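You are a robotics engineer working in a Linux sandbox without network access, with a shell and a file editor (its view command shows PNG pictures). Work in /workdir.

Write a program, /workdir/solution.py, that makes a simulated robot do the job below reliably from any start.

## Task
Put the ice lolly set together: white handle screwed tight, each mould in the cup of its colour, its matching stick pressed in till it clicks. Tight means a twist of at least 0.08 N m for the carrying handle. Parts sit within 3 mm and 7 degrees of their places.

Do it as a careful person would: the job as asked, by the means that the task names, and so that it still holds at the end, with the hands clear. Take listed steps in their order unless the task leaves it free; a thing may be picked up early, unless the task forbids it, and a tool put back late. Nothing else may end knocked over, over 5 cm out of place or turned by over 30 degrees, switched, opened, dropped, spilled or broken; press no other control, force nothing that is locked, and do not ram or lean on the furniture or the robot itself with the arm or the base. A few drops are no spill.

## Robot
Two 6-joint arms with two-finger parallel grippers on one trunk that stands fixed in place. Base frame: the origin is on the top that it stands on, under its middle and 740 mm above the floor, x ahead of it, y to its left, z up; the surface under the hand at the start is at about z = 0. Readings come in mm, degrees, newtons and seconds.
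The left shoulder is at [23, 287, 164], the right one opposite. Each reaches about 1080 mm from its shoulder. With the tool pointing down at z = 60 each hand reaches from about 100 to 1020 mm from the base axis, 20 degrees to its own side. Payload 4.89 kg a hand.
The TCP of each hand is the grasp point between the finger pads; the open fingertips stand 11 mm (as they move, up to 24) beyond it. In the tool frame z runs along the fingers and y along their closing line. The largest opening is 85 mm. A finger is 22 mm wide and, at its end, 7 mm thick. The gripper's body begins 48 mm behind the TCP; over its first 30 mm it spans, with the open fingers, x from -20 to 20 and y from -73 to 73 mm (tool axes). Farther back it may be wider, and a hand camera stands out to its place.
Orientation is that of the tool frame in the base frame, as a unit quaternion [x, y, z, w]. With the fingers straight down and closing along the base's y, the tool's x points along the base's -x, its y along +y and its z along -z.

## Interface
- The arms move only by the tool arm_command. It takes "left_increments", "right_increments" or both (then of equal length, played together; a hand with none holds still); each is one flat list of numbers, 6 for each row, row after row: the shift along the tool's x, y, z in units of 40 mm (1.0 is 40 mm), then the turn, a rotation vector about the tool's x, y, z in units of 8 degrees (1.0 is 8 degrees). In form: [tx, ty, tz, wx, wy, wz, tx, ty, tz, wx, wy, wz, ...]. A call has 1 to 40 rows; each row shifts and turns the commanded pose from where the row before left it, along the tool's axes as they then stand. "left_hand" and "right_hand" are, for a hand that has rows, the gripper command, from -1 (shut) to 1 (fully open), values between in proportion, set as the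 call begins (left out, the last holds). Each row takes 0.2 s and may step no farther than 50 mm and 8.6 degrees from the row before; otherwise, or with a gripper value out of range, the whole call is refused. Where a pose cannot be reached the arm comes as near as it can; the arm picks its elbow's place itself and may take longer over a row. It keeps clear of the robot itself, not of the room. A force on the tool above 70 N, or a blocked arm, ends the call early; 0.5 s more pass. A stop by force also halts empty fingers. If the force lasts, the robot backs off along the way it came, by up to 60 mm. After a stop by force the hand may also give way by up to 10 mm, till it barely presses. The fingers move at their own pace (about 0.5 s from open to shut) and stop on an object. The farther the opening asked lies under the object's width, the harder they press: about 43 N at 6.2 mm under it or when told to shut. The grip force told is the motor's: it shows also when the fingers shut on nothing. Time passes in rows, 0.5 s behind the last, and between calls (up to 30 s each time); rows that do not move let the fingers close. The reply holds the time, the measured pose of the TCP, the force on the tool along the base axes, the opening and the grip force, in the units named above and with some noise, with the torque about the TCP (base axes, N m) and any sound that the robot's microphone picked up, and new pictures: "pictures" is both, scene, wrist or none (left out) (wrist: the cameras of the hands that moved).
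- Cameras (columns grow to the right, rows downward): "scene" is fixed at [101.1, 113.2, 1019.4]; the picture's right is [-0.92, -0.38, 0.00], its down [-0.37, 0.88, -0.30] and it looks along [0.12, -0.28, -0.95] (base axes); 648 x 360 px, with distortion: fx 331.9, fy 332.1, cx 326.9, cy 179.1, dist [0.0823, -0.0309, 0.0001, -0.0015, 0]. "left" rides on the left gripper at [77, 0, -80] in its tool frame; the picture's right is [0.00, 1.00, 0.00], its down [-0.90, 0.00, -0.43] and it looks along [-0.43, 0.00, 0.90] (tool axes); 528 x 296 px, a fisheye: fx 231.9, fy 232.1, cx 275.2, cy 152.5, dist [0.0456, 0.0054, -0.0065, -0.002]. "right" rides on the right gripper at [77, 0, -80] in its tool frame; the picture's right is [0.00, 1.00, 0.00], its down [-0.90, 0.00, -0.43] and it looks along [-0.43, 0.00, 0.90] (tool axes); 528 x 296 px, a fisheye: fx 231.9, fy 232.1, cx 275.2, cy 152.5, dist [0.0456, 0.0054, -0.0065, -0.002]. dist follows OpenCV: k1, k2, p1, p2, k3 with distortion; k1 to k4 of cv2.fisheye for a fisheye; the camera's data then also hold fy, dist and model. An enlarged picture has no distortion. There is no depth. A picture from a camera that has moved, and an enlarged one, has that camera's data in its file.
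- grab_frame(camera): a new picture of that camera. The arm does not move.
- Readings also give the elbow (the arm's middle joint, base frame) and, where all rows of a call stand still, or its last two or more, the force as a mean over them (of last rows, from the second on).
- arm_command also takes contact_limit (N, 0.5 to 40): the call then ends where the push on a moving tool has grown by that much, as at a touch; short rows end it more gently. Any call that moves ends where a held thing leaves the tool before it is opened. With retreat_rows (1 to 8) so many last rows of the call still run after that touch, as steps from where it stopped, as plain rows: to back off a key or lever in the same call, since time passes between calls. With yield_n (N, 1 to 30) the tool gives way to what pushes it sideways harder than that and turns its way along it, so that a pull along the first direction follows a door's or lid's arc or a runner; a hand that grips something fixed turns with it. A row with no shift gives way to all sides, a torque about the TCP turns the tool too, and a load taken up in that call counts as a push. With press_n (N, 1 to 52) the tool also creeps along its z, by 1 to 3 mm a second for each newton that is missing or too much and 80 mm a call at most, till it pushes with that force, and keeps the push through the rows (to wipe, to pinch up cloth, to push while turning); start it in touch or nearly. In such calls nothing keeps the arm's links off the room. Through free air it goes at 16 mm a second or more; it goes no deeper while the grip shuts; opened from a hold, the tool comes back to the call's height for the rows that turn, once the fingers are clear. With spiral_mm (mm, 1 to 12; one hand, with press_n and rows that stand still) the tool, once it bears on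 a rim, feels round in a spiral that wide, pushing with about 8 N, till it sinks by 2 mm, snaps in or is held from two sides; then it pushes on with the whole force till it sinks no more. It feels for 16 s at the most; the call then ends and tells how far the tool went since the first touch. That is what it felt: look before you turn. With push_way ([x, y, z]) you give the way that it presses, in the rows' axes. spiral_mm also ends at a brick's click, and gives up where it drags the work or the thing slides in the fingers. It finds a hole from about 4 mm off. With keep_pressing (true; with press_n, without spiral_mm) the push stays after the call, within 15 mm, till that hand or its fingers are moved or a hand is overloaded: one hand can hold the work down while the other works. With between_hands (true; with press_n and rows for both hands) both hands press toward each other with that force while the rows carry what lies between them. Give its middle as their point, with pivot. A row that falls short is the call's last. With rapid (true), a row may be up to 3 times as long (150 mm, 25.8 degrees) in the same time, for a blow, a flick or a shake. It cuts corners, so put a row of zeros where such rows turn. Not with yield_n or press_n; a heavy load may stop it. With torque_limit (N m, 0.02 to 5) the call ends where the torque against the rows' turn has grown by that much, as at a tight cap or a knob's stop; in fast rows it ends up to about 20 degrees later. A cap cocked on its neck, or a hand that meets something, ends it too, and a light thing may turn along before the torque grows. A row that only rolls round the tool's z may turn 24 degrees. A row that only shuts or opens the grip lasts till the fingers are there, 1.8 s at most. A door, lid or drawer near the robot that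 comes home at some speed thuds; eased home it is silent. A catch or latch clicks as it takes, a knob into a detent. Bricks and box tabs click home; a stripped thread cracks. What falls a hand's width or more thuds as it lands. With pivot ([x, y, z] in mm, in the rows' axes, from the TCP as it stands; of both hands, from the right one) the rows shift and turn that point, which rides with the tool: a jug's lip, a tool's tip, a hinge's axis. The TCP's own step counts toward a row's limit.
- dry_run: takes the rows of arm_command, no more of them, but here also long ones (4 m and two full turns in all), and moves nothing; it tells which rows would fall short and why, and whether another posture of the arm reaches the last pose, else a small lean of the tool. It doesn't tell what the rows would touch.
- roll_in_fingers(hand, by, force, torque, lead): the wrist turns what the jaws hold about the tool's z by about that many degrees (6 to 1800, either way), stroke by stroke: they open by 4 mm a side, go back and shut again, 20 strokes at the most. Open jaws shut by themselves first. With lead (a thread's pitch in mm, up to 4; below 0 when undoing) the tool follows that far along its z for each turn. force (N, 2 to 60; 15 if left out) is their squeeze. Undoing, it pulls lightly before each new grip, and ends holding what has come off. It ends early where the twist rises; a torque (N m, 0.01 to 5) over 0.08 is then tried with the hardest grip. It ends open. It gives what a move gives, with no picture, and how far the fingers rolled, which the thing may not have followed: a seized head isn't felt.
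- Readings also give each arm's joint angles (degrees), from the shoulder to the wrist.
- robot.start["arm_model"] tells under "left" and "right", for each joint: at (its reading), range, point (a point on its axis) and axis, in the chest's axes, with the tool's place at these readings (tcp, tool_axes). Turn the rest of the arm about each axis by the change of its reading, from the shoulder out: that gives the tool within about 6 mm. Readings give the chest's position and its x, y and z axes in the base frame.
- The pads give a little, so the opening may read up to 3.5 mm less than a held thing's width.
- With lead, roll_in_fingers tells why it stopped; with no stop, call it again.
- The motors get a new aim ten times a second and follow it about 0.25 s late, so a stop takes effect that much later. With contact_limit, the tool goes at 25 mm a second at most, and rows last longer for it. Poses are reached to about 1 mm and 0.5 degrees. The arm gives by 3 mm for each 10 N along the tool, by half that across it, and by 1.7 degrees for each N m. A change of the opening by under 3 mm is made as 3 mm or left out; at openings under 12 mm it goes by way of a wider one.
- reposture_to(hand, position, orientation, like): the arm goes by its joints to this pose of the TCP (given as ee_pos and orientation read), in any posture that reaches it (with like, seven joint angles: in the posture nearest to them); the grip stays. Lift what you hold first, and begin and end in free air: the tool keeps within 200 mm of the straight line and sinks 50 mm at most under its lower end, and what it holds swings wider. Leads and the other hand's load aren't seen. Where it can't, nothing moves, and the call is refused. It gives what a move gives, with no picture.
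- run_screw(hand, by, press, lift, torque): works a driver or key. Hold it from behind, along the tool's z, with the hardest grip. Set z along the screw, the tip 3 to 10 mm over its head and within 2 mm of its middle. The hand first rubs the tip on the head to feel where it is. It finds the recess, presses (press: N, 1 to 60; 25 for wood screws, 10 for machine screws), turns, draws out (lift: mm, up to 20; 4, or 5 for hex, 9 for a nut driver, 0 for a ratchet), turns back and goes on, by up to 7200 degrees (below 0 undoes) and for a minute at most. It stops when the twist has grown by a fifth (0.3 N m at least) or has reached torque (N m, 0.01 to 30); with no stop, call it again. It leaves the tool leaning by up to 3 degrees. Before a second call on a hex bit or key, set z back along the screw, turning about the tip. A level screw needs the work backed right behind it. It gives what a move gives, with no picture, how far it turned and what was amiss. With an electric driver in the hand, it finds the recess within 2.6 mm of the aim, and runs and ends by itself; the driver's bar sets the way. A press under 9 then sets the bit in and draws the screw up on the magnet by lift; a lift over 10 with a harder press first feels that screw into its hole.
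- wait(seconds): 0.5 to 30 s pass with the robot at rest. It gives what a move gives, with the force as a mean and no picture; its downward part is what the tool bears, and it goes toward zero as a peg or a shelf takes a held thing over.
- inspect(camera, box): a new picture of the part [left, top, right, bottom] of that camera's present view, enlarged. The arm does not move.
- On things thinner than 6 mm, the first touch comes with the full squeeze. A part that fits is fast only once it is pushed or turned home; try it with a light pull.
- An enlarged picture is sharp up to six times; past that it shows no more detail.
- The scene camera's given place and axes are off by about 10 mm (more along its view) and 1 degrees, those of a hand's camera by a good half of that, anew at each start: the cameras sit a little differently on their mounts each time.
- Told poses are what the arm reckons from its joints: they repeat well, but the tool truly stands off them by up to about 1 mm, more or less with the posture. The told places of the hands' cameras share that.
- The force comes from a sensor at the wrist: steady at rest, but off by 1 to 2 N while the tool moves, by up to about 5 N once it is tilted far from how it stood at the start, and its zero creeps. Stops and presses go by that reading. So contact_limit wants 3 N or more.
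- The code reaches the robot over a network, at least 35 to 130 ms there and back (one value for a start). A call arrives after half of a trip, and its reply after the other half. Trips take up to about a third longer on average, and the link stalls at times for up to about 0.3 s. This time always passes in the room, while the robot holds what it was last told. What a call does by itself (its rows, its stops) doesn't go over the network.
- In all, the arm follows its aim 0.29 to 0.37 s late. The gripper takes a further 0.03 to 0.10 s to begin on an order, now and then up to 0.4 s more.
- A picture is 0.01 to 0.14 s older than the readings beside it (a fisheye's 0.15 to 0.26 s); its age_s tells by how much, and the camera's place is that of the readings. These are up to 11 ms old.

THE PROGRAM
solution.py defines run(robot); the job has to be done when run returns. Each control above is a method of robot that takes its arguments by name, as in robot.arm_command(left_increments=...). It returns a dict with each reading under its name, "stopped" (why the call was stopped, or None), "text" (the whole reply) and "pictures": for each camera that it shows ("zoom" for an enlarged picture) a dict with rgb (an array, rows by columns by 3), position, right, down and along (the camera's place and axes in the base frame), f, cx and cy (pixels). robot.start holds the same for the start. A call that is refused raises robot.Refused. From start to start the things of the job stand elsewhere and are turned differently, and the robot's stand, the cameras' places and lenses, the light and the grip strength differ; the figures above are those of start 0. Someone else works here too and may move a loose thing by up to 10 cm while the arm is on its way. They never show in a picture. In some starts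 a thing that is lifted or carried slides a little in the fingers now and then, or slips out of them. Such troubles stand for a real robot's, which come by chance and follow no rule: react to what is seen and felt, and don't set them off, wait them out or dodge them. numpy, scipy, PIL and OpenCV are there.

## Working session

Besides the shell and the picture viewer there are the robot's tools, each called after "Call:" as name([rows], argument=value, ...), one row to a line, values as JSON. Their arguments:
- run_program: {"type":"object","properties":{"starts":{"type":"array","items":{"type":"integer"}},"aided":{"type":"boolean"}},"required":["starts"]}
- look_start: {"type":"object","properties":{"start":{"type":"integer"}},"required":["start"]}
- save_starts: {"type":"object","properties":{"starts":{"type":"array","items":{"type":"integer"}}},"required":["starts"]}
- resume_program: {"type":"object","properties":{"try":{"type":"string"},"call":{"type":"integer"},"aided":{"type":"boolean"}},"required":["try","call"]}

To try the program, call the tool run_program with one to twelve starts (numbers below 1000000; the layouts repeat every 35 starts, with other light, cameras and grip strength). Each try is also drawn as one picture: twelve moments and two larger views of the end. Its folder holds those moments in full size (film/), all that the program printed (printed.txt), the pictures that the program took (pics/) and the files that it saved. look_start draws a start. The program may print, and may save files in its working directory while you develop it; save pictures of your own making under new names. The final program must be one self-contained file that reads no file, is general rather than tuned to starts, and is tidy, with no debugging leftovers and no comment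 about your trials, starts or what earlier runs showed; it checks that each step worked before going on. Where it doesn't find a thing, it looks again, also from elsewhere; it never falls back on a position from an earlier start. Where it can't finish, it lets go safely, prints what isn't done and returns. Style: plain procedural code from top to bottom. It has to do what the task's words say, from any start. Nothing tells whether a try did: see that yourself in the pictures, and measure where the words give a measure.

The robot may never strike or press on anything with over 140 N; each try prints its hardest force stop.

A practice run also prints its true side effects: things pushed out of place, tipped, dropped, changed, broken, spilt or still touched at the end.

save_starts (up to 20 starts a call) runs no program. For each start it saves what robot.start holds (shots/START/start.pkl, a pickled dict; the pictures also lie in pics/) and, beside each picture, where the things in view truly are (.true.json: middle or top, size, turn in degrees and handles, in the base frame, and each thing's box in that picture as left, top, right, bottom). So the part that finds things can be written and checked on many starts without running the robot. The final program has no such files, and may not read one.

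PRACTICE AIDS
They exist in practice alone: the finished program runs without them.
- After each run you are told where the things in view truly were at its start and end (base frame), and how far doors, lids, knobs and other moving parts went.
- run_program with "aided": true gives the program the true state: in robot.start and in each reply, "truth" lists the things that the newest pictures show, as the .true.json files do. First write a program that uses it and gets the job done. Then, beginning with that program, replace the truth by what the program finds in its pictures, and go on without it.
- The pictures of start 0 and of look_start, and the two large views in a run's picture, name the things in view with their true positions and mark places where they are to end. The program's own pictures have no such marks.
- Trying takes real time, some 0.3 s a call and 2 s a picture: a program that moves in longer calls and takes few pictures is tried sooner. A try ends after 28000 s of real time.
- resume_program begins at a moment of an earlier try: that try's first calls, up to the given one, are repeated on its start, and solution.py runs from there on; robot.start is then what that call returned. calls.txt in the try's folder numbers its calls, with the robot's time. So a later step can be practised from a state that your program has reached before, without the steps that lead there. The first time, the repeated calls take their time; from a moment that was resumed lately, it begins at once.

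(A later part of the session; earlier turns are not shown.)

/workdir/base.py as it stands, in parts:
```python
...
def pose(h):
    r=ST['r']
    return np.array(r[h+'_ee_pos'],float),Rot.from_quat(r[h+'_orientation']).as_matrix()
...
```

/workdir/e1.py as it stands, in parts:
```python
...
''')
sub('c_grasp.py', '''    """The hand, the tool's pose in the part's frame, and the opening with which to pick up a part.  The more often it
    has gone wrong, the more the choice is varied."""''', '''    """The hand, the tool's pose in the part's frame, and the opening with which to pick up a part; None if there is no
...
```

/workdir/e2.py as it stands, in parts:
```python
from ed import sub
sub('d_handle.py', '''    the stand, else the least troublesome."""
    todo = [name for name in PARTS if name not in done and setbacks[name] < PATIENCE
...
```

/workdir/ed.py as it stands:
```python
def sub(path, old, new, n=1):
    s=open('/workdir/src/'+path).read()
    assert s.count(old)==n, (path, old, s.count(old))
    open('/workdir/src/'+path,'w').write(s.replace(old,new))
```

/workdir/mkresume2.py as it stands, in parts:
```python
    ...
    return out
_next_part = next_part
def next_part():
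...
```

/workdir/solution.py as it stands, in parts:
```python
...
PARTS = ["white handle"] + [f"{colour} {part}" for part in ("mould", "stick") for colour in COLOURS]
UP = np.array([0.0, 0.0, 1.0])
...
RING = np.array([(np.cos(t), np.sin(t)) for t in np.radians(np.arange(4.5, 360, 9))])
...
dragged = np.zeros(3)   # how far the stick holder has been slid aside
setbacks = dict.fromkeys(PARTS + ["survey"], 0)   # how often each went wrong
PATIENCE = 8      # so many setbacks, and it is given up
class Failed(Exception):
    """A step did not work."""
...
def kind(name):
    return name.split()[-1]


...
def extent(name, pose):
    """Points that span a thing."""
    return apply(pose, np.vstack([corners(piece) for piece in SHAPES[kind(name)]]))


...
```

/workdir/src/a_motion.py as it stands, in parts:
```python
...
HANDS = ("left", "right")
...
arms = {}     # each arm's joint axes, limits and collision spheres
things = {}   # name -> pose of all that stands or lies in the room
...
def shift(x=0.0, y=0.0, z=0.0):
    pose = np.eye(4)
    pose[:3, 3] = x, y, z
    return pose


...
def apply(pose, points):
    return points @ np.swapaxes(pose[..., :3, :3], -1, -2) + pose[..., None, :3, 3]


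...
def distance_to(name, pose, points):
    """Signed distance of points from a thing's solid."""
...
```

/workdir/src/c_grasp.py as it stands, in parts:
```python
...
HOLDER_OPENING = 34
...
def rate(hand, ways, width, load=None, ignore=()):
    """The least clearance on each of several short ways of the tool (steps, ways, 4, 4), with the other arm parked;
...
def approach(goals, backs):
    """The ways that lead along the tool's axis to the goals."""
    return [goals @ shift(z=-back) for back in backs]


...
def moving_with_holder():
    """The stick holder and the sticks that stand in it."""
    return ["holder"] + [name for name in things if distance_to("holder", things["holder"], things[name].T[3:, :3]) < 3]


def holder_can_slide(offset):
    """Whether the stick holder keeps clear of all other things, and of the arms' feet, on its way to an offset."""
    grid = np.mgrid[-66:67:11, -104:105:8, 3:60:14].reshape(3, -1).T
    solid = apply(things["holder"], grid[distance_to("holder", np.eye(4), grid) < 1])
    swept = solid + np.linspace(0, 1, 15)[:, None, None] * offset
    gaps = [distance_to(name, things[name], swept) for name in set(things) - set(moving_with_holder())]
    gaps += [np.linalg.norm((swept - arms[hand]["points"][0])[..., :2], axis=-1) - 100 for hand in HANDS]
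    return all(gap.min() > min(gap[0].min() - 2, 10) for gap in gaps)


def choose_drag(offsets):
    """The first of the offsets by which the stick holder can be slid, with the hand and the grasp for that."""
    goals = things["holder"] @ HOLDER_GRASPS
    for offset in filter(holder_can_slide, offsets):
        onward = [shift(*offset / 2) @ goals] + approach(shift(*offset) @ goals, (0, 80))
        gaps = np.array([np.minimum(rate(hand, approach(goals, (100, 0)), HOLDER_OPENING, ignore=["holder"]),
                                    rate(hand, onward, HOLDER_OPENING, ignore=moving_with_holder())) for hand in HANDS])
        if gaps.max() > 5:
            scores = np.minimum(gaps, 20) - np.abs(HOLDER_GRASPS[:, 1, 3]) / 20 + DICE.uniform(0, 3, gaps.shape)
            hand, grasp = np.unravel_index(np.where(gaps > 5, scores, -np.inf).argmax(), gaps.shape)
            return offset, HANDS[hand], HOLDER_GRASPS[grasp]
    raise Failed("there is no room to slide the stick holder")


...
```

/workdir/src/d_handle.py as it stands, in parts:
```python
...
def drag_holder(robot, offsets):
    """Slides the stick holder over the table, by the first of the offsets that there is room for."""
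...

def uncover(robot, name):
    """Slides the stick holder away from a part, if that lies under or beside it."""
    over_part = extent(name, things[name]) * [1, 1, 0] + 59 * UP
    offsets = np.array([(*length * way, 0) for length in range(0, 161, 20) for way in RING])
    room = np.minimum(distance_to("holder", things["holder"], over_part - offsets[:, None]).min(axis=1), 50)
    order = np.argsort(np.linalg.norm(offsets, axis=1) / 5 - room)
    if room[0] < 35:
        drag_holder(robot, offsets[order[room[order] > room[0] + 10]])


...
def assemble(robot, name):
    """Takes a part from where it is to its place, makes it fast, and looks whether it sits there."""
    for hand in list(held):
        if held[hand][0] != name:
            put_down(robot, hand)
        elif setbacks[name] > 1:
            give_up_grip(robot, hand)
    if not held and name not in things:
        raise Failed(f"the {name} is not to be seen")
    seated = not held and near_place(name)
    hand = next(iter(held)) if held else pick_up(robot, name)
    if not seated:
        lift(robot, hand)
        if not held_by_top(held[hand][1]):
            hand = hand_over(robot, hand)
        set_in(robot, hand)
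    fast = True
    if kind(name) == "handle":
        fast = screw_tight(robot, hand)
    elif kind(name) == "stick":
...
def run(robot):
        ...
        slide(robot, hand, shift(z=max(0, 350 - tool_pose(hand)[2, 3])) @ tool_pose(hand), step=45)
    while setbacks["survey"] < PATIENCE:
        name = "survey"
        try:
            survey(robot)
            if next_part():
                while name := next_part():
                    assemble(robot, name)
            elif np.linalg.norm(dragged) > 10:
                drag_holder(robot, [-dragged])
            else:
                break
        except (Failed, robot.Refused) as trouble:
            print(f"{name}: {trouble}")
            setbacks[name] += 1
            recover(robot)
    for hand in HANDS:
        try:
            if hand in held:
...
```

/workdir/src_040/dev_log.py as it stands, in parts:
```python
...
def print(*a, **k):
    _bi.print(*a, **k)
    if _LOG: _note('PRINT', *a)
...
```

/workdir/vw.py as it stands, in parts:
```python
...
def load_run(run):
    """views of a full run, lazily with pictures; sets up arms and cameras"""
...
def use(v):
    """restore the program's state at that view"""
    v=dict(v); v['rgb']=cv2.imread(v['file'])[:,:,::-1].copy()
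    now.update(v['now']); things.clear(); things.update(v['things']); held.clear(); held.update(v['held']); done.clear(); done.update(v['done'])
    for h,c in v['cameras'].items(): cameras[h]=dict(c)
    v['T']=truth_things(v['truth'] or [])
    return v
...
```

Call:
run_program(starts=[229,226,235,228], aided=true)

```text
start 229: the program ran to its end; ended at 103 s after 39 calls; force stops 0; side effects: none; picture: runs/043_start229/film.png
truly, at the start (base frame, mm): lolly stand middle [329.0, -6.0, 19.0], turned -162.0 degrees; yellow lolly mould middle [398.0, 249.0, 41.0], turned -115.0 degrees; green lolly mould middle [14.0, 185.0, 41.0], turned -109.0 degrees; orange lolly mould middle [161.0, 204.0, 41.0], turned 147.0 degrees; pink lolly mould middle [160.0, 104.0, 41.0], turned 136.0 degrees; blue lolly mould middle [375.0, 167.0, 41.0], turned 6.0 degrees; purple lolly mould middle [236.0, 208.0, 41.0], turned 53.0 degrees; carrying handle middle [326.0, 293.0, 16.0], turned 102.0 degrees; yellow lolly stick middle [332.0, -164.0, 57.0], turned -90.0 degrees; green lolly stick middle [434.0, -236.0, 24.0], turned 87.0 degrees; orange lolly stick middle [116.0, -189.0, 24.0], turned 39.0 degrees; pink lolly stick middle [332.0, -236.0, 57.0], turned -90.0 degrees; blue lolly stick middle [225.0, -350.0, 23.0], turned -128.0 degrees; purple lolly stick middle [138.0, -55.0, 23.0], turned 13.0 degrees; leaflet middle [561.0, 23.0, 133.0], turned -89.0 degrees; stick holder middle [260.0, -200.0, 31.0], turned -90.0 degrees
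truly, at the end (base frame, mm): lolly stand middle [329.0, -6.0, 19.0], turned -162.0 degrees; yellow lolly mould middle [398.0, 249.0, 41.0], turned -115.0 degrees; green lolly mould middle [14.0, 185.0, 41.0], turned -109.0 degrees; orange lolly mould middle [161.0, 204.0, 41.0], turned 147.0 degrees; pink lolly mould middle [160.0, 104.0, 41.0], turned 136.0 degrees; blue lolly mould middle [375.0, 167.0, 41.0], turned 6.0 degrees; purple lolly mould middle [236.0, 208.0, 41.0], turned 53.0 degrees; carrying handle middle [326.0, 293.0, 16.0], turned 102.0 degrees; yellow lolly stick middle [335.0, -180.0, 57.0], turned -90.0 degrees; green lolly stick middle [434.0, -236.0, 24.0], turned 87.0 degrees; orange lolly stick middle [116.0, -189.0, 24.0], turned 39.0 degrees; pink lolly stick middle [333.0, -251.0, 57.0], turned -90.0 degrees; blue lolly stick middle [225.0, -350.0, 23.0], turned -128.0 degrees; purple lolly stick middle [138.0, -55.0, 23.0], turned 13.0 degrees; stick holder middle [262.0, -215.0, 31.0], turned -90.0 degrees; small lemon half middle [300.0, 410.0, 18.0], turned -90.0 degrees
riders ['holder', 'yellow stick', 'pink stick'] [ 260. -200.]
CRASH Failed('the stick holder did not slide all the way')
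calls 39 t 102.5 real 176

start 226: the program ran to its end; ended at 140 s after 56 calls; force stops 0; side effects: none; picture: runs/043_start226/film.png
truly, at the start (base frame, mm): lolly stand middle [260.0, -37.0, 19.0], turned -167.0 degrees; yellow lolly mould middle [282.0, 150.0, 41.0], turned 142.0 degrees; green lolly mould middle [460.0, 121.0, 41.0], turned 163.0 degrees; orange lolly mould middle [487.0, 227.0, 41.0], turned -90.0 degrees; pink lolly mould middle [250.0, 252.0, 41.0], turned 84.0 degrees; blue lolly mould middle [352.0, 288.0, 41.0], turned 92.0 degrees; purple lolly mould middle [35.0, 199.0, 41.0], turned 129.0 degrees; carrying handle middle [357.0, 163.0, 16.0], turned -90.0 degrees; yellow lolly stick middle [387.0, -240.0, 57.0], turned -90.0 degrees; green lolly stick middle [243.0, -311.0, 57.0], turned -90.0 degrees; orange lolly stick middle [163.0, -272.0, 24.0], turned -66.0 degrees; pink lolly stick middle [464.0, -354.0, 23.0], turned -154.0 degrees; blue lolly stick middle [448.0, -80.0, 24.0], turned 59.0 degrees; purple lolly stick middle [315.0, -360.0, 23.0], turned 123.0 degrees; leaflet middle [598.0, -56.0, 133.0], turned -90.0 degrees; stick holder middle [315.0, -275.0, 31.0], turned -90.0 degrees
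truly, at the end (base frame, mm): lolly stand middle [260.0, -37.0, 19.0], turned -167.0 degrees; yellow lolly mould middle [282.0, 150.0, 41.0], turned 142.0 degrees; green lolly mould middle [460.0, 121.0, 41.0], turned 163.0 degrees; orange lolly mould middle [487.0, 227.0, 41.0], turned -90.0 degrees; pink lolly mould middle [250.0, 252.0, 41.0], turned 84.0 degrees; blue lolly mould middle [352.0, 288.0, 41.0], turned 92.0 degrees; purple lolly mould middle [35.0, 199.0, 41.0], turned 129.0 degrees; carrying handle middle [357.0, 163.0, 16.0], turned -90.0 degrees; yellow lolly stick middle [378.0, -360.0, 57.0], turned -90.0 degrees; green lolly stick middle [234.0, -431.0, 57.0], turned -90.0 degrees; orange lolly stick middle [163.0, -272.0, 24.0], turned -66.0 degrees; pink lolly stick middle [465.0, -355.0, 23.0], turned -131.0 degrees; blue lolly stick middle [448.0, -80.0, 24.0], turned 59.0 degrees; purple lolly stick middle [315.0, -360.0, 23.0], turned 123.0 degrees; stick holder middle [306.0, -395.0, 31.0], turned -90.0 degrees; leaflet middle [598.0, -56.0, 133.0], turned -90.0 degrees
riders ['holder', 'yellow stick', 'green stick'] [ 315. -276.]
dragged [ -10. -119.    0.] [ 306. -395.]
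seen [ 306. -395.] ['holder', 'yellow stick', 'green stick'] []
CRASH Failed('there is no room to slide the stick holder')
calls 56 t 139.9 real 236

start 235: the program ran to its end; ended at 271 s after 86 calls; force stops 0; side effects: none; picture: runs/043_start235/film.png
truly, at the start (base frame, mm): lolly stand middle [250.0, 15.0, 19.0], turned -90.0 degrees; yellow lolly mould middle [241.0, 271.0, 41.0], turned 95.0 degrees; green lolly mould middle [222.0, 360.0, 41.0], turned 122.0 degrees; orange lolly mould middle [404.0, 228.0, 41.0], turned 70.0 degrees; pink lolly mould middle [91.0, 58.0, 41.0], turned -165.0 degrees; blue lolly mould middle [85.0, 201.0, 41.0], turned -75.0 degrees; purple lolly mould middle [377.0, 150.0, 41.0], turned -146.0 degrees; carrying handle middle [391.0, 9.0, 16.0], turned 70.0 degrees; yellow lolly stick middle [146.0, -297.0, 24.0], turned -174.0 degrees; green lolly stick middle [249.0, -265.0, 24.0], turned 62.0 degrees; orange lolly stick middle [236.0, 160.0, 24.0], turned 65.0 degrees; pink lolly stick middle [414.0, -91.0, 23.0], turned 61.0 degrees; blue lolly stick middle [247.0, -207.0, 57.0], turned -93.0 degrees; purple lolly stick middle [360.0, -283.0, 24.0], turned 53.0 degrees; leaflet middle [559.0, 28.0, 133.0], turned -93.0 degrees; small lemon half middle [300.0, 410.0, 18.0], turned -90.0 degrees
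truly, at the end (base frame, mm): lolly stand middle [250.0, 15.0, 19.0], turned -90.0 degrees; yellow lolly mould middle [241.0, 271.0, 41.0], turned 95.0 degrees; green lolly mould middle [222.0, 360.0, 41.0], turned 122.0 degrees; orange lolly mould middle [404.0, 228.0, 41.0], turned 70.0 degrees; pink lolly mould middle [91.0, 58.0, 41.0], turned -165.0 degrees; blue lolly mould middle [85.0, 201.0, 41.0], turned -75.0 degrees; purple lolly mould middle [377.0, 150.0, 41.0], turned -146.0 degrees; carrying handle middle [391.0, 9.0, 16.0], turned 70.0 degrees; yellow lolly stick middle [146.0, -297.0, 24.0], turned -174.0 degrees; green lolly stick middle [249.0, -265.0, 24.0], turned 62.0 degrees; orange lolly stick middle [236.0, 160.0, 24.0], turned 65.0 degrees; pink lolly stick middle [414.0, -91.0, 23.0], turned 61.0 degrees; blue lolly stick middle [247.0, -207.0, 57.0], turned -93.0 degrees; purple lolly stick middle [360.0, -283.0, 24.0], turned 53.0 degrees; stick holder middle [249.0, -170.0, 31.0], turned -93.0 degrees; leaflet middle [559.0, 28.0, 133.0], turned -93.0 degrees
riders ['holder', 'blue stick'] [ 249. -171.]
dragged [-65. -77.   0.] [ 184. -247.]
seen [ 183. -247.] ['holder', 'blue stick'] []
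dragged [-1.  0.  0.]
calls 86 t 271.4 real 480

start 228: the program ran to its end; ended at 191 s after 66 calls; force stops 0; side effects: none; picture: runs/043_start228/film.png
truly, at the start (base frame, mm): lolly stand middle [281.0, -44.0, 19.0], turned -25.0 degrees; yellow lolly mould middle [286.0, 207.0, 41.0], turned 62.0 degrees; green lolly mould middle [191.0, 266.0, 41.0], turned -5.0 degrees; orange lolly mould middle [380.0, 142.0, 41.0], turned 10.0 degrees; pink lolly mould middle [307.0, 122.0, 41.0], turned -77.0 degrees; blue lolly mould middle [385.0, 247.0, 41.0], turned 129.0 degrees; purple lolly mould middle [100.0, 44.0, 41.0], turned 79.0 degrees; carrying handle middle [229.0, 139.0, 16.0], turned -151.0 degrees; yellow lolly stick middle [281.0, -391.0, 24.0], turned 92.0 degrees; green lolly stick middle [473.0, -145.0, 24.0], turned -61.0 degrees; orange lolly stick middle [192.0, -221.0, 24.0], turned 143.0 degrees; pink lolly stick middle [381.0, -398.0, 24.0], turned -10.0 degrees; blue lolly stick middle [212.0, -341.0, 23.0], turned -153.0 degrees; purple lolly stick middle [305.0, -242.0, 57.0], turned -99.0 degrees; leaflet middle [609.0, -35.0, 133.0], turned -90.0 degrees; stick holder middle [371.0, -289.0, 31.0], turned -99.0 degrees
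truly, at the end (base frame, mm): lolly stand middle [281.0, -44.0, 19.0], turned -25.0 degrees; yellow lolly mould middle [286.0, 207.0, 41.0], turned 62.0 degrees; green lolly mould middle [191.0, 266.0, 41.0], turned -5.0 degrees; orange lolly mould middle [380.0, 142.0, 41.0], turned 10.0 degrees; pink lolly mould middle [307.0, 122.0, 41.0], turned -77.0 degrees; blue lolly mould middle [385.0, 247.0, 41.0], turned 129.0 degrees; purple lolly mould middle [100.0, 44.0, 41.0], turned 79.0 degrees; carrying handle middle [229.0, 139.0, 16.0], turned -151.0 degrees; yellow lolly stick middle [281.0, -411.0, 24.0], turned 96.0 degrees; green lolly stick middle [473.0, -145.0, 24.0], turned -61.0 degrees; orange lolly stick middle [192.0, -221.0, 24.0], turned 143.0 degrees; pink lolly stick middle [381.0, -398.0, 24.0], turned -10.0 degrees; blue lolly stick middle [212.0, -341.0, 23.0], turned -153.0 degrees; purple lolly stick middle [306.0, -242.0, 57.0], turned -98.0 degrees; stick holder middle [371.0, -289.0, 31.0], turned -99.0 degrees; leaflet middle [609.0, -35.0, 133.0], turned -90.0 degrees
riders ['holder', 'purple stick'] [ 370. -290.]
dragged [ -29. -117.    0.] [ 342. -406.]
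seen [ 342. -406.] ['holder', 'purple stick'] []
dragged [-0.  1.  0.]
calls 66 t 190.8 real 325
```

```bash
cd /workdir && for s in 229 226 228; do echo == $s; grep -n "drag_holder" runs/043_start$s/log.txt | cut -c1-260 | head -14; done
```

```text
== 229
45:30 149 83.7 travel<park<drag_holder  {'left_increments': 11} l:[378.3, 340.0, 339.0] F[-1.3, -0.4, 0.0] T[0.07, -0.19, 0.0] w85.2 g0.0 j6=-9.7  
46:31 152 85.5 set_opening<drag_holder<_run  {'right_increments': 3, 'right_hand': -0.2} r:[400.0, -319.1, 341.7] F[1.1, 0.6, -0.4] T[-0.08, 0.16, 0.01] w34.5 g0.0 j6=-5.6  
47:32 158 91.9 travel<drag_holder<_run  {'right_increments': 28} r:[261.2, -255.8, 176.3] F[0.8, 0.0, -0.1] T[0.0, 0.11, 0.0] w34.5 g0.1 j6=-171.4  
48:33 160  close_view<drag_holder<_run inspect {'camera': 'right', 'box': [101, 3, 335, 237]}   
49:   # fit drag_holder holder moved [-0.4, 0.8, -0.0] [-0.0, 0.0, 0.2] support 0.91 err [-0.3, 1.2, -0.0] tilt 0.0/0.0
50:34 162 93.8 slide<drag_holder<_run  {'right_increments': 5} r:[260.2, -255.6, 97.5] F[0.4, 0.2, 0.3] T[-0.03, 0.07, 0.01] w34.5 g0.0 j6=-172.4  
51:35 164 96.0 slide<drag_holder<_run  {'right_increments': 7, 'contact_limit': 4} r:[260.5, -255.5, 76.8] F[1.3, -0.4, 0.3] T[0.05, 0.18, 0.02] w34.5 g0.0 j6=-171.9  
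52:36 167 97.6 set_opening<drag_holder<_run  {'right_increments': 3, 'right_hand': -1.0} r:[260.7, -255.6, 76.9] F[0.5, -0.4, -0.5] T[0.0, -0.01, -0.01] w18.9 g26.4 j6=-172.0  
53:37 172 99.1 slide<drag_holder<_run  {'right_increments': 25, 'contact_limit': 10} r:[261.4, -271.0, 77.0] F[0.9, 0.3, -0.4] T[0.0, 0.05, 0.0] w18.9 g27.0 j6=-175.5  ['right hand out of reach, approached as far as the arm can: row 4 (row 4: joint 6 at its en
54:38 174 100.7 set_opening<drag_holder<_run  {'right_increments': 3, 'right_hand': -0.2} r:[261.4, -271.1, 77.0] F[0.8, 0.1, -0.7] T[-0.03, 0.14, 0.0] w34.5 g0.1 j6=-175.5  
55:39 176 102.5 slide<back_off<drag_holder  {'right_increments': 5} r:[261.0, -270.2, 156.7] F[1.6, 0.7, 0.0] T[-0.11, 0.23, -0.01] w34.5 g0.1 j6=-175.3  
61:    drag_holder(robot, offsets)
63:  File "solution.py", line 1290, in drag_holder
== 226
45:30 141 84.9 travel<park<drag_holder  {'left_increments': 12} l:[380.5, 338.5, 340.6] F[0.5, -0.3, -0.3] T[0.08, 0.04, 0.0] w85.2 g0.0 j6=-9.6  
46:31 144 86.6 set_opening<drag_holder<_run  {'right_increments': 3, 'right_hand': -0.2} r:[400.6, -319.6, 338.8] F[0.1, 0.4, 0.3] T[-0.05, 0.02, 0.0] w34.0 g0.1 j6=-5.9  
47:32 146 88.8 travel<drag_holder<_run  {'right_increments': 7} r:[316.3, -220.9, 176.5] F[0.3, 0.0, 0.9] T[0.0, 0.03, 0.0] w34.0 g0.0 j6=14.1  
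48:33 148  close_view<drag_holder<_run inspect {'camera': 'right', 'box': [90, 0, 332, 237]}   
49:   # fit drag_holder holder moved [0.4, 0.1, -0.0] [-0.0, -0.0, 0.3] support 0.90 err [0.8, -1.1, 0.0] tilt 0.0/0.0
50:34 150 90.6 slide<drag_holder<_run  {'right_increments': 5} r:[315.9, -219.4, 96.9] F[0.3, 0.2, 0.9] T[-0.03, 0.03, 0.0] w34.0 g0.0 j6=13.9  
51:35 153 92.5 slide<drag_holder<_run  {'right_increments': 6, 'contact_limit': 4} r:[316.0, -219.5, 77.0] F[-0.1, 0.3, 1.2] T[-0.06, -0.02, 0.0] w34.0 g0.1 j6=13.9  
52:36 156 94.0 set_opening<drag_holder<_run  {'right_increments': 3, 'right_hand': -1.0} r:[315.9, -219.5, 76.9] F[-0.1, 0.1, 1.2] T[0.05, -0.14, -0.03] w18.8 g40.4 j6=13.8  
53:37 171 100.0 slide<drag_holder<_run  {'right_increments': 26, 'contact_limit': 10} r:[305.8, -338.9, 77.1] F[-0.2, 0.6, 0.6] T[0.05, -0.15, 0.0] w18.8 g40.3 j6=-13.2  
54:38 174 101.9 set_opening<drag_holder<_run  {'right_increments': 3, 'right_hand': -0.2} r:[305.8, -338.9, 77.1] F[-0.1, 0.3, 0.8] T[-0.06, -0.03, 0.0] w34.0 g0.0 j6=-13.2  
55:39 176 103.6 slide<back_off<drag_holder  {'right_increments': 5} r:[306.3, -339.6, 157.0] F[0.1, 0.1, 0.5] T[-0.03, 0.0, -0.01] w34.0 g0.0 j6=-13.0  
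96:    drag_holder(robot, [-dragged])
98:  File "solution.py", line 1272, in drag_holder
== 228
45:30 148 85.2 travel<park<drag_holder  {'left_increments': 12} l:[379.5, 338.7, 342.4] F[0.2, -0.6, 0.1] T[0.09, 0.02, -0.01] w85.3 g0.1 j6=-9.6  
46:31 150 87.0 set_opening<drag_holder<_run  {'right_increments': 3, 'right_hand': -0.2} r:[399.6, -320.4, 339.0] F[-0.5, 0.3, 0.4] T[-0.02, -0.07, -0.01] w34.3 g0.0 j6=-5.9  
47:32 152 89.2 travel<drag_holder<_run  {'right_increments': 7} r:[379.6, -234.3, 177.1] F[-0.3, -0.3, 1.1] T[0.07, -0.04, 0.0] w34.3 g0.1 j6=18.5  
48:33 154  close_view<drag_holder<_run inspect {'camera': 'right', 'box': [89, 0, 337, 242]}   
49:   # fit drag_holder holder moved [0.8, 0.5, -0.0] [-0.0, -0.0, 0.3] support 0.92 err [-0.1, -0.2, -0.0] tilt 0.0/0.0
50:34 156 91.1 slide<drag_holder<_run  {'right_increments': 5} r:[380.2, -234.0, 97.2] F[-0.4, -0.2, 1.3] T[0.03, -0.06, 0.01] w34.3 g0.0 j6=18.2  
51:35 159 93.3 slide<drag_holder<_run  {'right_increments': 7, 'contact_limit': 4} r:[379.9, -233.0, 76.9] F[-0.3, -0.2, 1.2] T[0.03, -0.05, 0.01] w34.3 g0.0 j6=18.4  
52:36 162 94.9 set_opening<drag_holder<_run  {'right_increments': 3, 'right_hand': -1.0} r:[380.0, -233.0, 77.1] F[-0.8, -0.3, 3.1] T[0.05, 0.01, 0.02] w18.7 g21.9 j6=18.1  
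53:37 177 100.8 slide<drag_holder<_run  {'right_increments': 26, 'contact_limit': 10} r:[351.1, -350.0, 76.9] F[-0.3, 0.3, 0.6] T[0.11, -0.09, 0.02] w18.7 g21.9 j6=-4.0  
54:38 180 102.4 set_opening<drag_holder<_run  {'right_increments': 3, 'right_hand': -0.2} r:[351.1, -350.0, 76.8] F[-0.4, 0.4, 0.7] T[-0.03, -0.06, 0.0] w34.3 g0.1 j6=-4.0  
55:39 182 104.2 slide<back_off<drag_holder  {'right_increments': 5} r:[351.0, -349.9, 157.7] F[-0.5, -0.1, 0.1] T[0.03, -0.07, -0.01] w34.3 g0.0 j6=-4.0  
91:57 293 172.5 travel<park<drag_holder  {'left_increments': 13} l:[379.3, 340.6, 338.7] F[-0.2, -0.1, -0.2] T[0.02, -0.04, 0.01] w85.3 g0.0 j6=-10.1  
92:58 295 173.8 set_opening<drag_holder<_run  {'right_increments': 3, 'right_hand': -0.2} r:[398.9, -320.4, 339.9] F[0.0, 0.6, 0.4] T[-0.06, 0.01, -0.01] w34.3 g0.1 j6=-5.9  
93:59 298 175.9 travel<drag_holder<_run  {'right_increments': 6} r:[351.7, -349.6, 176.6] F[0.0, -0.2, 1.0] T[0.05, 0.0, 0.0] w34.3 g0.1 j6=-3.6  
```

View /workdir/runs/043_start229/film.png

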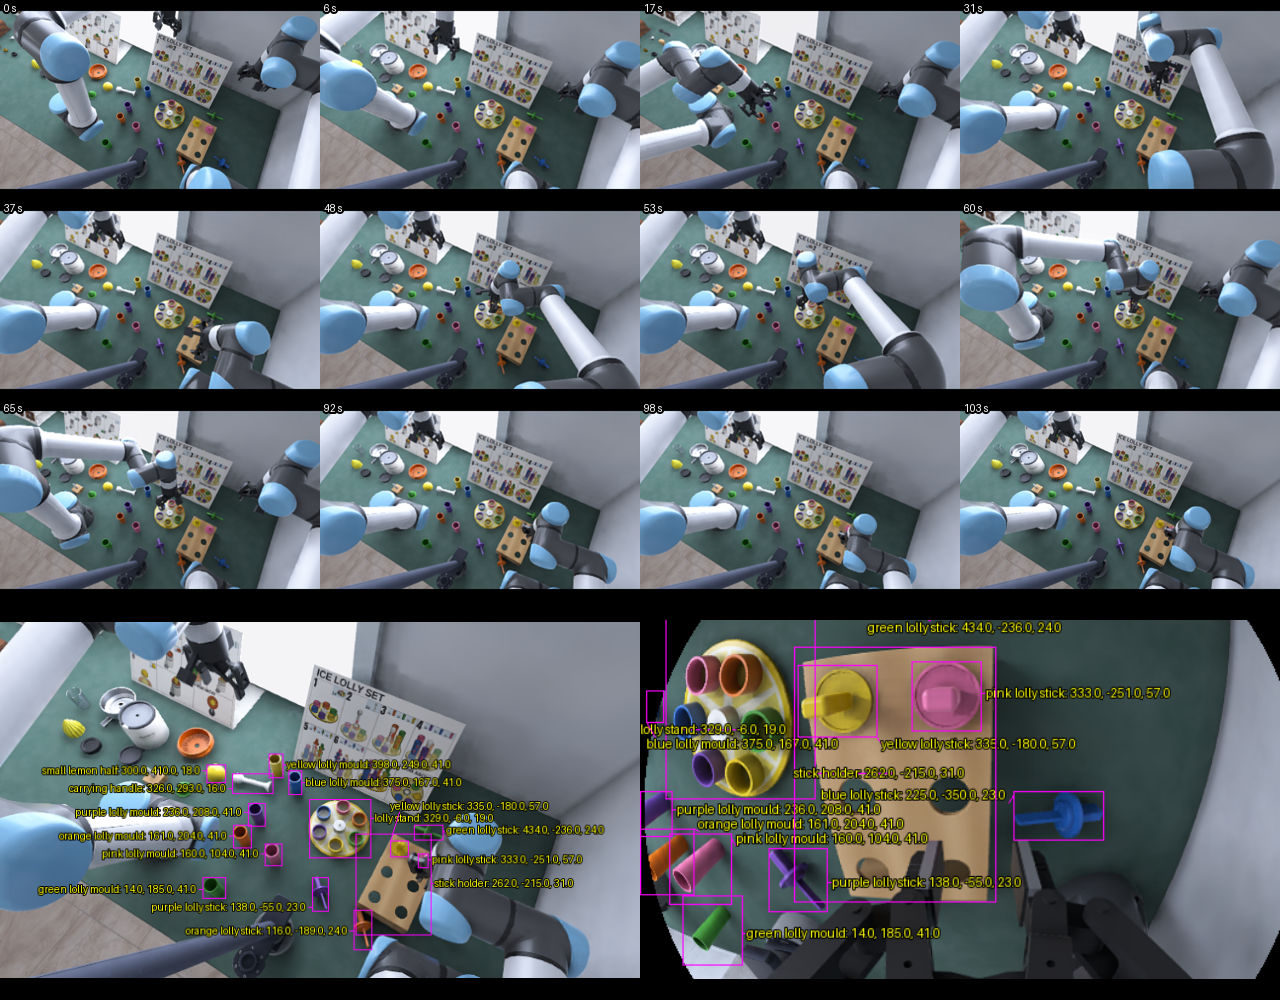

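```bash
cd /workdir && grep -n "search" runs/043_start226/log.txt | grep stick | cut -c1-200; cat > t53.py <<'E'
exec(open('vw.py').read())
vs=load_run('043_start226'); v=use([v for v in vs if 'drag_holder' in v['who']][0])
grid = np.mgrid[-66:67:11, -104:105:8, 3:60:14].reshape(3, -1).T
solid = apply(things["holder"], grid[distance_to("holder", np.eye(4), grid) < 1])
swept = solid + np.linspace(0, 1, 15)[:, None, None] * [-9.4,-119.6,0]
for n in things:
    g=distance_to(n,things[n],swept).min(axis=1)
    if g.min()<30: print(n,np.round(g).astype(int).tolist(),np.round(things[n][:3,3]),np.round(things[n][:3,2],2))
print(arms['right']['range'])
E
python t53.py; grep -n "Not\|heard\|STOP" runs/043_start226/log.txt | cut -c1-200
```

```text
38:   # search yellow stick ([387.0, -240.0, 57.0], 'support 0.79', 'err [0.3, -0.2, -0.0] tilt 0.0/0.0')
39:   # search green stick ([243.0, -312.0, 57.0], 'support 0.81', 'err [0.0, -0.8, -0.0] tilt 0.0/0.0')
40:   # search orange stick ([163.0, -272.0, 23.0], 'support 0.89', 'err [0.1, -0.1, -0.5] tilt 108.5/109.0')
41:   # search pink stick ([464.0, -354.0, 23.0], 'support 0.84', 'err [-0.5, -0.4, 0.5] tilt 108.5/107.0')
42:   # search blue stick ([448.0, -81.0, 24.0], 'support 0.81', 'err [0.4, -1.0, -0.5] tilt 108.5/109.0')
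43:   # search purple stick ([315.0, -360.0, 24.0], 'support 0.74', 'err [-0.5, 0.3, 0.5] tilt 108.5/107.0')
84:   # search yellow stick ([378.0, -360.0, 57.0], 'support 0.68', 'err [0.1, -0.3, -0.0] tilt 0.0/0.0')
85:   # search green stick ([234.0, -431.0, 57.0], 'support 0.76', 'err [-0.3, 0.1, -0.0] tilt 0.0/0.0')
86:   # search orange stick ([163.0, -272.0, 23.0], 'support 0.87', 'err [0.1, 0.2, -0.5] tilt 108.5/109.0')
87:   # search pink stick ([465.0, -355.0, 23.0], 'support 0.79', 'err [0.2, -0.0, 0.5] tilt 108.5/107.0')
88:   # search blue stick ([448.0, -81.0, 24.0], 'support 0.76', 'err [0.5, -0.7, -0.5] tilt 108.5/109.0')
89:   # search purple stick ([315.0, -361.0, 23.0], 'support 0.77', 'err [0.1, -0.8, 0.5] tilt 108.5/107.0')
holder [-3, -3, -3, -3, -3, -3, -3, -3, -3, -3, -3, -3, -3, -3, -3] [ 315. -276.    0.] [-0.  0.  1.]
yellow stick [-3, -3, -3, -3, -3, -1, 3, 9, 17, 26, 34, 43, 51, 60, 68] [ 387. -240.   57.] [-0. -0.  1.]
green stick [-3, -3, -3, -3, -3, -3, -3, -3, -3, -3, -3, -3, -3, -3, 3] [ 243. -312.   57.] [ 0. -0.  1.]
orange stick [25, 25, 24, 23, 23, 22, 22, 21, 20, 20, 19, 18, 18, 19, 24] [ 163. -272.   23.] [ 0.38 -0.87 -0.32]
pink stick [1, 0, 0, 1, 2, 2, 3, 3, 4, 4, 5, 6, 7, 7, 7] [ 464. -354.   23.] [-0.94  0.13 -0.32]
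purple stick [17, 17, 16, 17, 17, 17, 17, 16, 16, 17, 16, 16, 16, 16, 17] [ 315. -360.   24.] [ 0.03  0.95 -0.32]
[[-170.  170.]
 [ -95.  112.]
 [   2.  164.]
 [ -66.  273.]
 [-170.  170.]
 [-175.  175.]]
```

```bash
cd /workdir && python - <<'E'
from ed import sub
sub('c_grasp.py','''        onward = [shift(*offset / 2) @ goals] + approach(shift(*offset) @ goals, (0, 80))
        gaps = np.array([np.minimum(rate(hand, approach(goals, (100, 0)), HOLDER_OPENING, ignore=["holder"]),
                                    rate(hand, onward, HOLDER_OPENING, ignore=moving_with_holder())) for hand in HANDS])
''','''        ways = approach(goals, (100, 0)) + [shift(*offset / 2) @ goals] + approach(shift(*offset) @ goals, (0, 80))
        gaps = np.array([np.minimum(rate(hand, ways[:2], HOLDER_OPENING, ignore=["holder"]),
                                    rate(hand, ways, HOLDER_OPENING, ignore=moving_with_holder())) for hand in HANDS])
''')
sub('c_grasp.py','min(gap[0].min() - 2, 10)','min(gap[0].min() - 2, 6)')
sub('d_handle.py','''            elif np.linalg.norm(dragged) > 10:
                drag_holder(robot, [-dragged])
''','''            elif np.linalg.norm(dragged) > 15:
                drag_holder(robot, np.linspace(-dragged, -dragged / 2, 8))
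''')
sub('d_handle.py','''    if np.linalg.norm(dragged) > 10:
''','''    if np.linalg.norm(dragged) > 15:
''')
s=open('/workdir/mkresume2.py').read()
open('/workdir/mkresume3.py','w').write(s[:s.index('_next_part = next_part')]+"''')\n")
E
python mkresume3.py 313 1200 "pink stick,blue stick,purple stick"
```

```text
1738 solution.py
```

Call:
resume_program(try="041_start313", call=345, aided=true)

```text
start 313: the program ran to its end; ended at 1312 s after 280 calls; force stops 0; side effects: none; picture: runs/044_start313/film.png
truly, at the start (base frame, mm): lolly stand middle [206.0, -101.0, 19.0], turned -166.0 degrees; yellow lolly mould middle [355.0, 109.0, 41.0], turned -93.0 degrees; green lolly mould middle [458.0, 24.0, 41.0], turned -110.0 degrees; orange lolly mould middle [413.0, 126.0, 41.0], turned 10.0 degrees; pink lolly mould middle [456.0, -55.0, 41.0], turned -100.0 degrees; blue lolly mould middle [391.0, 228.0, 41.0], turned -59.0 degrees; purple lolly mould middle [67.0, 82.0, 41.0], turned 48.0 degrees; carrying handle middle [430.0, -166.0, 16.0], turned -40.0 degrees; yellow lolly stick middle [451.0, -374.0, 24.0], turned 85.0 degrees; green lolly stick middle [124.0, -276.0, 24.0], turned 139.0 degrees; orange lolly stick middle [331.0, -409.0, 24.0], turned -17.0 degrees; pink lolly stick middle [240.0, -418.0, 23.0], turned 14.0 degrees; blue lolly stick middle [310.0, -336.0, 57.0], turned -90.0 degrees; purple lolly stick middle [371.0, -34.0, 23.0], turned -136.0 degrees; leaflet middle [609.0, -85.0, 133.0], turned -90.0 degrees; stick holder middle [310.0, -300.0, 31.0], turned -90.0 degrees
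truly, at the end (base frame, mm): lolly stand middle [206.0, -101.0, 19.0], turned -168.0 degrees; yellow lolly mould middle [147.0, -115.0, 49.0], turned -93.0 degrees; green lolly mould middle [188.0, -159.0, 49.0], turned 36.0 degrees; orange lolly mould middle [246.0, -147.0, 49.0], turned 137.0 degrees; pink lolly mould middle [264.0, -89.0, 49.0], turned 168.0 degrees; blue lolly mould middle [225.0, -45.0, 49.0], turned 174.0 degrees; purple lolly mould middle [165.0, -57.0, 49.0], turned -179.0 degrees; carrying handle middle [206.0, -101.0, 86.0], turned -108.0 degrees; yellow lolly stick middle [147.0, -115.0, 85.0], turned 12.0 degrees; green lolly stick middle [188.0, -159.0, 85.0], turned 13.0 degrees; orange lolly stick middle [246.0, -146.0, 85.0], turned 12.0 degrees; pink lolly stick middle [264.0, -89.0, 85.0], turned 12.0 degrees; blue lolly stick middle [225.0, -45.0, 85.0], turned -167.0 degrees; purple lolly stick middle [165.0, -57.0, 85.0], turned -167.0 degrees; stick holder middle [307.0, -299.0, 31.0], turned -91.0 degrees; small lemon half middle [350.0, 310.0, 18.0], turned -90.0 degrees
pink stick: there was no room to take hold of the pink stick
purple stick: the left hand did not arrive (stopped in row 19 (left hand): the held thing left the tool; the commanded pose is now the measured one)
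pink stick: there was no room to take hold of the pink stick
purple stick: the purple stick has left the right hand
The set is put together.
calls 277 t 1312.0 real 1255
```

View /workdir/runs/044_start313/film.png

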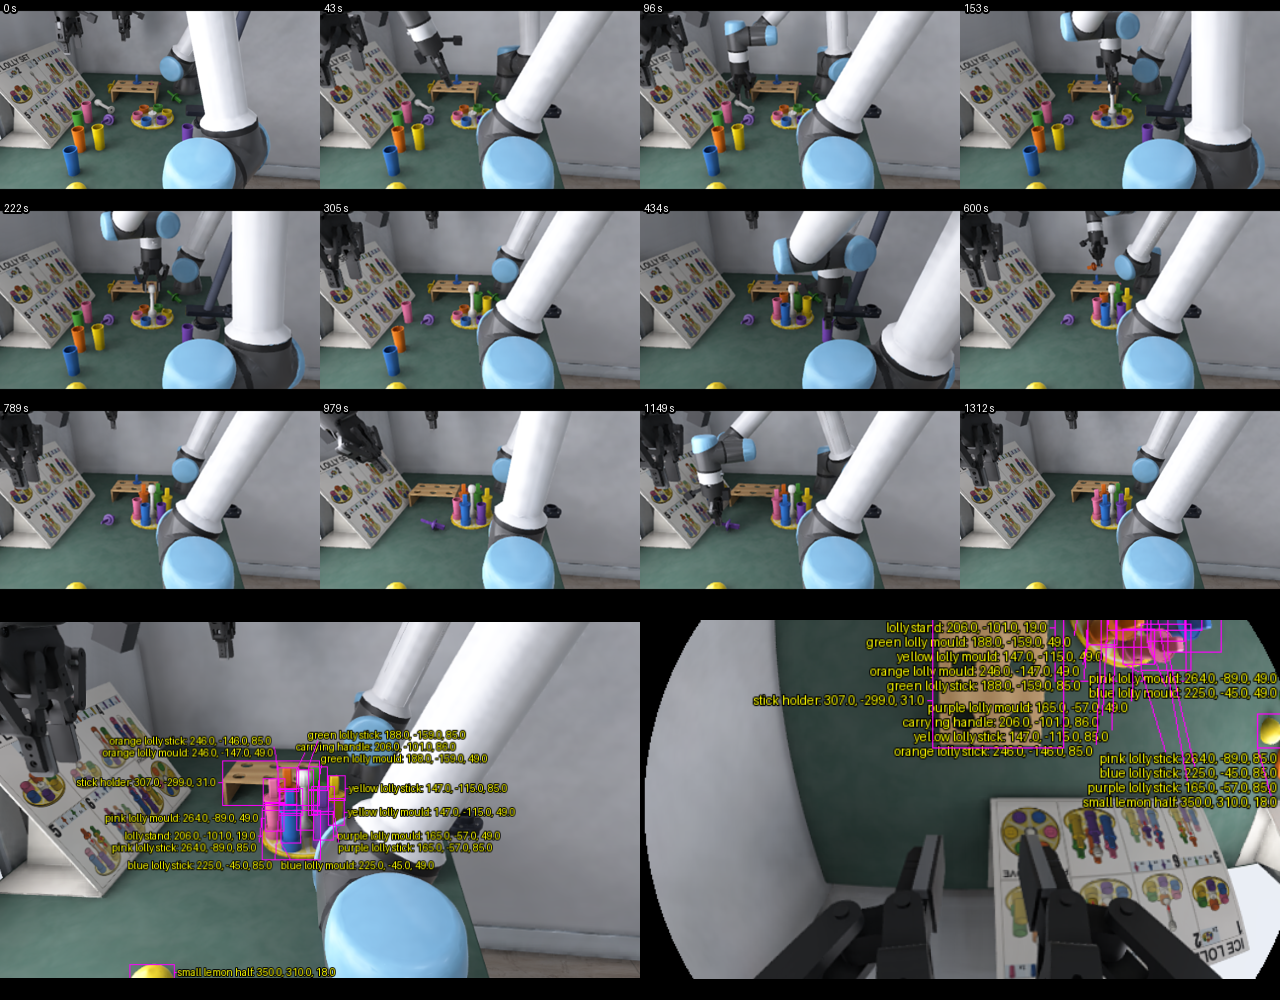

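```bash
cd /workdir; grep -n "drag_holder\|=====\|PRINT\|snap\|search pink" runs/044_start313/log.txt | cut -c1-210 | head -60
```

```text
38:   # search pink stick ([234.0, -371.0, 23.0], 'support 0.65', 'err [-0.5, -1.1, 0.5] tilt 108.5/107.0')
41:   # =========== assemble pink stick
42:   # PRINT pink stick: there was no room to take hold of the pink stick
71:   # search pink stick ([234.0, -372.0, 23.0], 'support 0.69', 'err [0.0, -2.1, 0.5] tilt 108.5/107.0')
74:   # =========== assemble blue stick
98:65 312 821.2 slide<set_in<assemble  {'right_increments': 23, 'contact_limit': 5} r:[223.7, -44.8, 126.7] F[0.0, 1.4, 0.5] T[-0.05, 0.28, 0.01] w12.0 g35.9 j6=-145.7 STOP stopped in row 23 (right hand): the f
105:   # =========== assemble purple stick
134:   # PRINT purple stick: the left hand did not arrive (stopped in row 19 (left hand): the held thing left the tool; the commanded pose is now the measured one)
163:   # search pink stick ([234.0, -371.0, 23.0], 'support 0.65', 'err [-0.3, -0.7, 0.5] tilt 108.5/107.0')
165:   # =========== assemble pink stick
166:112 518 930.1 set_opening<drag_holder<uncover  {'right_increments': 3, 'right_hand': -0.2} r:[271.4, 14.6, 216.6] F[-0.5, 0.7, -0.1] T[-0.06, -0.07, 0.05] w34.0 g0.2 j6=25.9  
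167:113 528 936.1 travel<drag_holder<uncover  {'right_increments': 26} r:[309.8, -243.4, 176.7] F[0.9, 2.3, 0.7] T[-0.3, 0.15, -0.01] w34.0 g0.0 j6=-170.8  
168:114 530  close_view<drag_holder<uncover inspect {'camera': 'right', 'box': [217, 0, 466, 236]}   
169:   # fit drag_holder holder moved [-0.0, 0.3, 0.0] [0.0, 0.0, -0.1] support 0.94 err [-0.0, 0.3, -0.0] tilt 0.0/0.0
170:115 532 938.0 slide<drag_holder<uncover  {'right_increments': 5} r:[310.5, -243.2, 96.8] F[1.1, 1.1, 1.2] T[-0.15, 0.15, 0.0] w34.0 g0.1 j6=-170.4  
171:116 535 940.1 slide<drag_holder<uncover  {'right_increments': 6, 'contact_limit': 4} r:[310.0, -243.1, 77.1] F[-0.2, 1.1, 1.0] T[-0.13, -0.02, 0.01] w34.0 g0.1 j6=-170.4  
172:117 538 941.6 set_opening<drag_holder<uncover  {'right_increments': 3, 'right_hand': -1.0} r:[309.9, -243.1, 77.1] F[0.1, 1.0, 0.8] T[-0.12, 0.04, -0.03] w18.8 g36.1 j6=-170.5  
173:118 550 946.8 slide<drag_holder<uncover  {'right_increments': 22, 'contact_limit': 10} r:[396.2, -190.9, 77.0] F[-0.7, 1.4, 1.3] T[-0.17, 0.11, 0.01] w18.8 g35.7 j6=-164.9  
174:119 552 948.3 set_opening<drag_holder<uncover  {'right_increments': 3, 'right_hand': -0.2} r:[396.1, -190.9, 77.0] F[0.1, 1.9, 0.5] T[-0.26, 0.0, 0.0] w34.4 g0.2 j6=-164.8  
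175:120 555 950.1 slide<back_off<drag_holder  {'right_increments': 5} r:[395.4, -191.3, 156.8] F[-0.1, 0.5, -0.2] T[-0.05, -0.01, 0.0] w34.4 g0.0 j6=-164.8  
176:   # PRINT pink stick: there was no room to take hold of the pink stick
206:   # search pink stick ([235.0, -369.0, 23.0], 'support 0.87', 'err [0.4, 0.5, 0.5] tilt 108.5/107.0')
208:   # =========== assemble purple stick
222:   # PRINT purple stick: the purple stick has left the right hand
252:   # search pink stick ([235.0, -369.0, 23.0], 'support 0.81', 'err [0.4, 0.3, 0.5] tilt 108.5/107.0')
254:   # =========== assemble pink stick
289:197 905 1124.3 slide<set_in<assemble  {'left_increments': 23, 'contact_limit': 5} l:[264.1, -87.9, 131.7] F[1.0, 0.3, 0.1] T[-0.03, 0.1, 0.02] w18.0 g35.6 j6=155.9 STOP stopped in row 21 (left hand): the fo
296:   # =========== assemble purple stick
331:229 1048 1189.8 slide<set_in<assemble  {'left_increments': 23, 'contact_limit': 5} l:[165.0, -58.5, 127.9] F[0.4, 0.3, -0.1] T[-0.05, -0.01, 0.02] w18.0 g36.3 j6=-15.7 STOP stopped in row 21 (left hand): th
365:251 1130 1241.1 set_opening<drag_holder  {'right_increments': 3, 'right_hand': -0.2} r:[271.4, 14.5, 215.9] F[-0.6, 1.1, 1.5] T[-0.06, -0.16, 0.07] w34.0 g0.1 j6=25.7  
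366:252 1138 1247.1 travel<drag_holder  {'right_increments': 26} r:[395.9, -191.7, 178.0] F[0.0, 2.0, 0.7] T[-0.26, 0.01, 0.0] w34.0 g0.0 j6=-164.0  
367:253 1139  close_view<drag_holder inspect {'camera': 'right', 'box': [216, 0, 464, 237]}   
368:   # fit drag_holder holder moved [-0.2, 0.9, -0.0] [-0.0, 0.0, 0.1] support 0.94 err [-0.1, 0.9, -0.0] tilt 0.0/0.0
369:254 1142 1249.0 slide<drag_holder  {'right_increments': 5} r:[395.5, -190.4, 97.4] F[0.5, 2.2, 1.2] T[-0.29, 0.07, 0.0] w34.0 g0.1 j6=-163.8  
370:255 1145 1251.2 slide<drag_holder  {'right_increments': 7, 'contact_limit': 4} r:[395.6, -190.3, 77.1] F[0.5, 1.3, 1.2] T[-0.17, 0.07, 0.0] w34.0 g0.0 j6=-164.5  
371:256 1147 1252.7 set_opening<drag_holder  {'right_increments': 3, 'right_hand': -1.0} r:[395.6, -190.3, 77.3] F[1.5, 1.9, 1.3] T[-0.12, 0.08, 0.04] w18.8 g35.9 j6=-164.5  
372:257 1160 1257.9 slide<drag_holder  {'right_increments': 22, 'contact_limit': 10} r:[308.6, -242.5, 77.0] F[1.0, 1.2, 1.5] T[-0.03, 0.11, 0.0] w18.8 g36.1 j6=-170.1  
373:258 1162 1259.5 set_opening<drag_holder  {'right_increments': 3, 'right_hand': -0.2} r:[308.6, -242.5, 77.0] F[1.0, 0.9, 1.5] T[-0.08, 0.15, -0.01] w34.0 g0.0 j6=-169.6  
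374:259 1164 1261.2 slide<back_off<drag_holder  {'right_increments': 5} r:[308.8, -242.4, 157.4] F[-0.1, 2.1, 1.0] T[-0.28, -0.01, -0.01] w34.0 g0.1 j6=-169.6  
403:   # PRINT The set is put together.
```

```bash
cd /workdir && python - <<'E'
from ed import sub
sub('d_handle.py','''def uncover(robot, name):
    """Slides the stick holder away from a part, if that lies under or beside it."""
    over_part = extent(name, things[name]) * [1, 1, 0] + 59 * UP
    offsets = np.array([(*length * way, 0) for length in range(0, 161, 20) for way in RING])
    room = np.minimum(distance_to("holder", things["holder"], over_part - offsets[:, None]).min(axis=1), 50)
''','''def uncover(robot, points):
    """Slides the stick holder away from the points, if they lie under or beside it."""
    level_with_top = points * [1, 1, 0] + 59 * UP
    offsets = np.array([(*length * way, 0) for length in range(0, 161, 20) for way in RING])
    room = np.minimum(distance_to("holder", things["holder"], level_with_top - offsets[:, None]).min(axis=1), 50)
''')
sub('d_handle.py','''                uncover(robot, name)
''','''                uncover(robot, extent(name, things[name]))
''')
sub('d_handle.py','''    if not held and name not in things:
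        raise Failed(f"the {name} is not to be seen")
''','''    if not held and name not in things:
        if setbacks[name] and "holder" in things and np.linalg.norm(dragged) < 60:
            uncover(robot, things["holder"][None, :3, 3])
        raise Failed(f"the {name} was not to be seen")
''')
sub('c_grasp.py','''    return ["holder"] + [name for name in things if distance_to("holder", things["holder"], things[name].T[3:, :3]) < 3]
''','''    middles = np.array([pose[:3, 3] for pose in things.values()])
    return ["holder"] + [name for name, gap in zip(things, distance_to("holder", things["holder"], middles)) if gap < 3]
''')
E
awk 'length>120' src/[a-d]_*.py; ./build.sh dev && cat >> solution.py <<'E'

_survey, _setup = survey, []
def survey(robot):
    _survey(robot)
    if not _setup:
        _setup.append(1)
        lying = [n for n in PARTS if kind(n) == 'stick' and n in things and things[n][2, 2] < 0]
        offs = [((things[n] - things['holder'])[:3, 3] * [1, 1, 0] + things['holder'][:3, 1] * d, n) for n in lying for d in (0, 20, -20, 40, -40)]
        offs.sort(key=lambda o: np.linalg.norm(o[0]))
        off = choose_drag([o for o, _ in offs])[0]
        n = [n for o, n in offs if o is off][0]
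        drag_holder(robot, [off])
        print('hidden', n, np.round(things[n][:2, 3]), 'holder', np.round(things['holder'][:2, 3]))
        dragged[:] = 0
        del things[n]
        for k in PARTS:
            if k.split()[0] != n.split()[0]: setbacks[k] = PATIENCE
        _survey(robot)
E
```

```text
1741 solution.py
```

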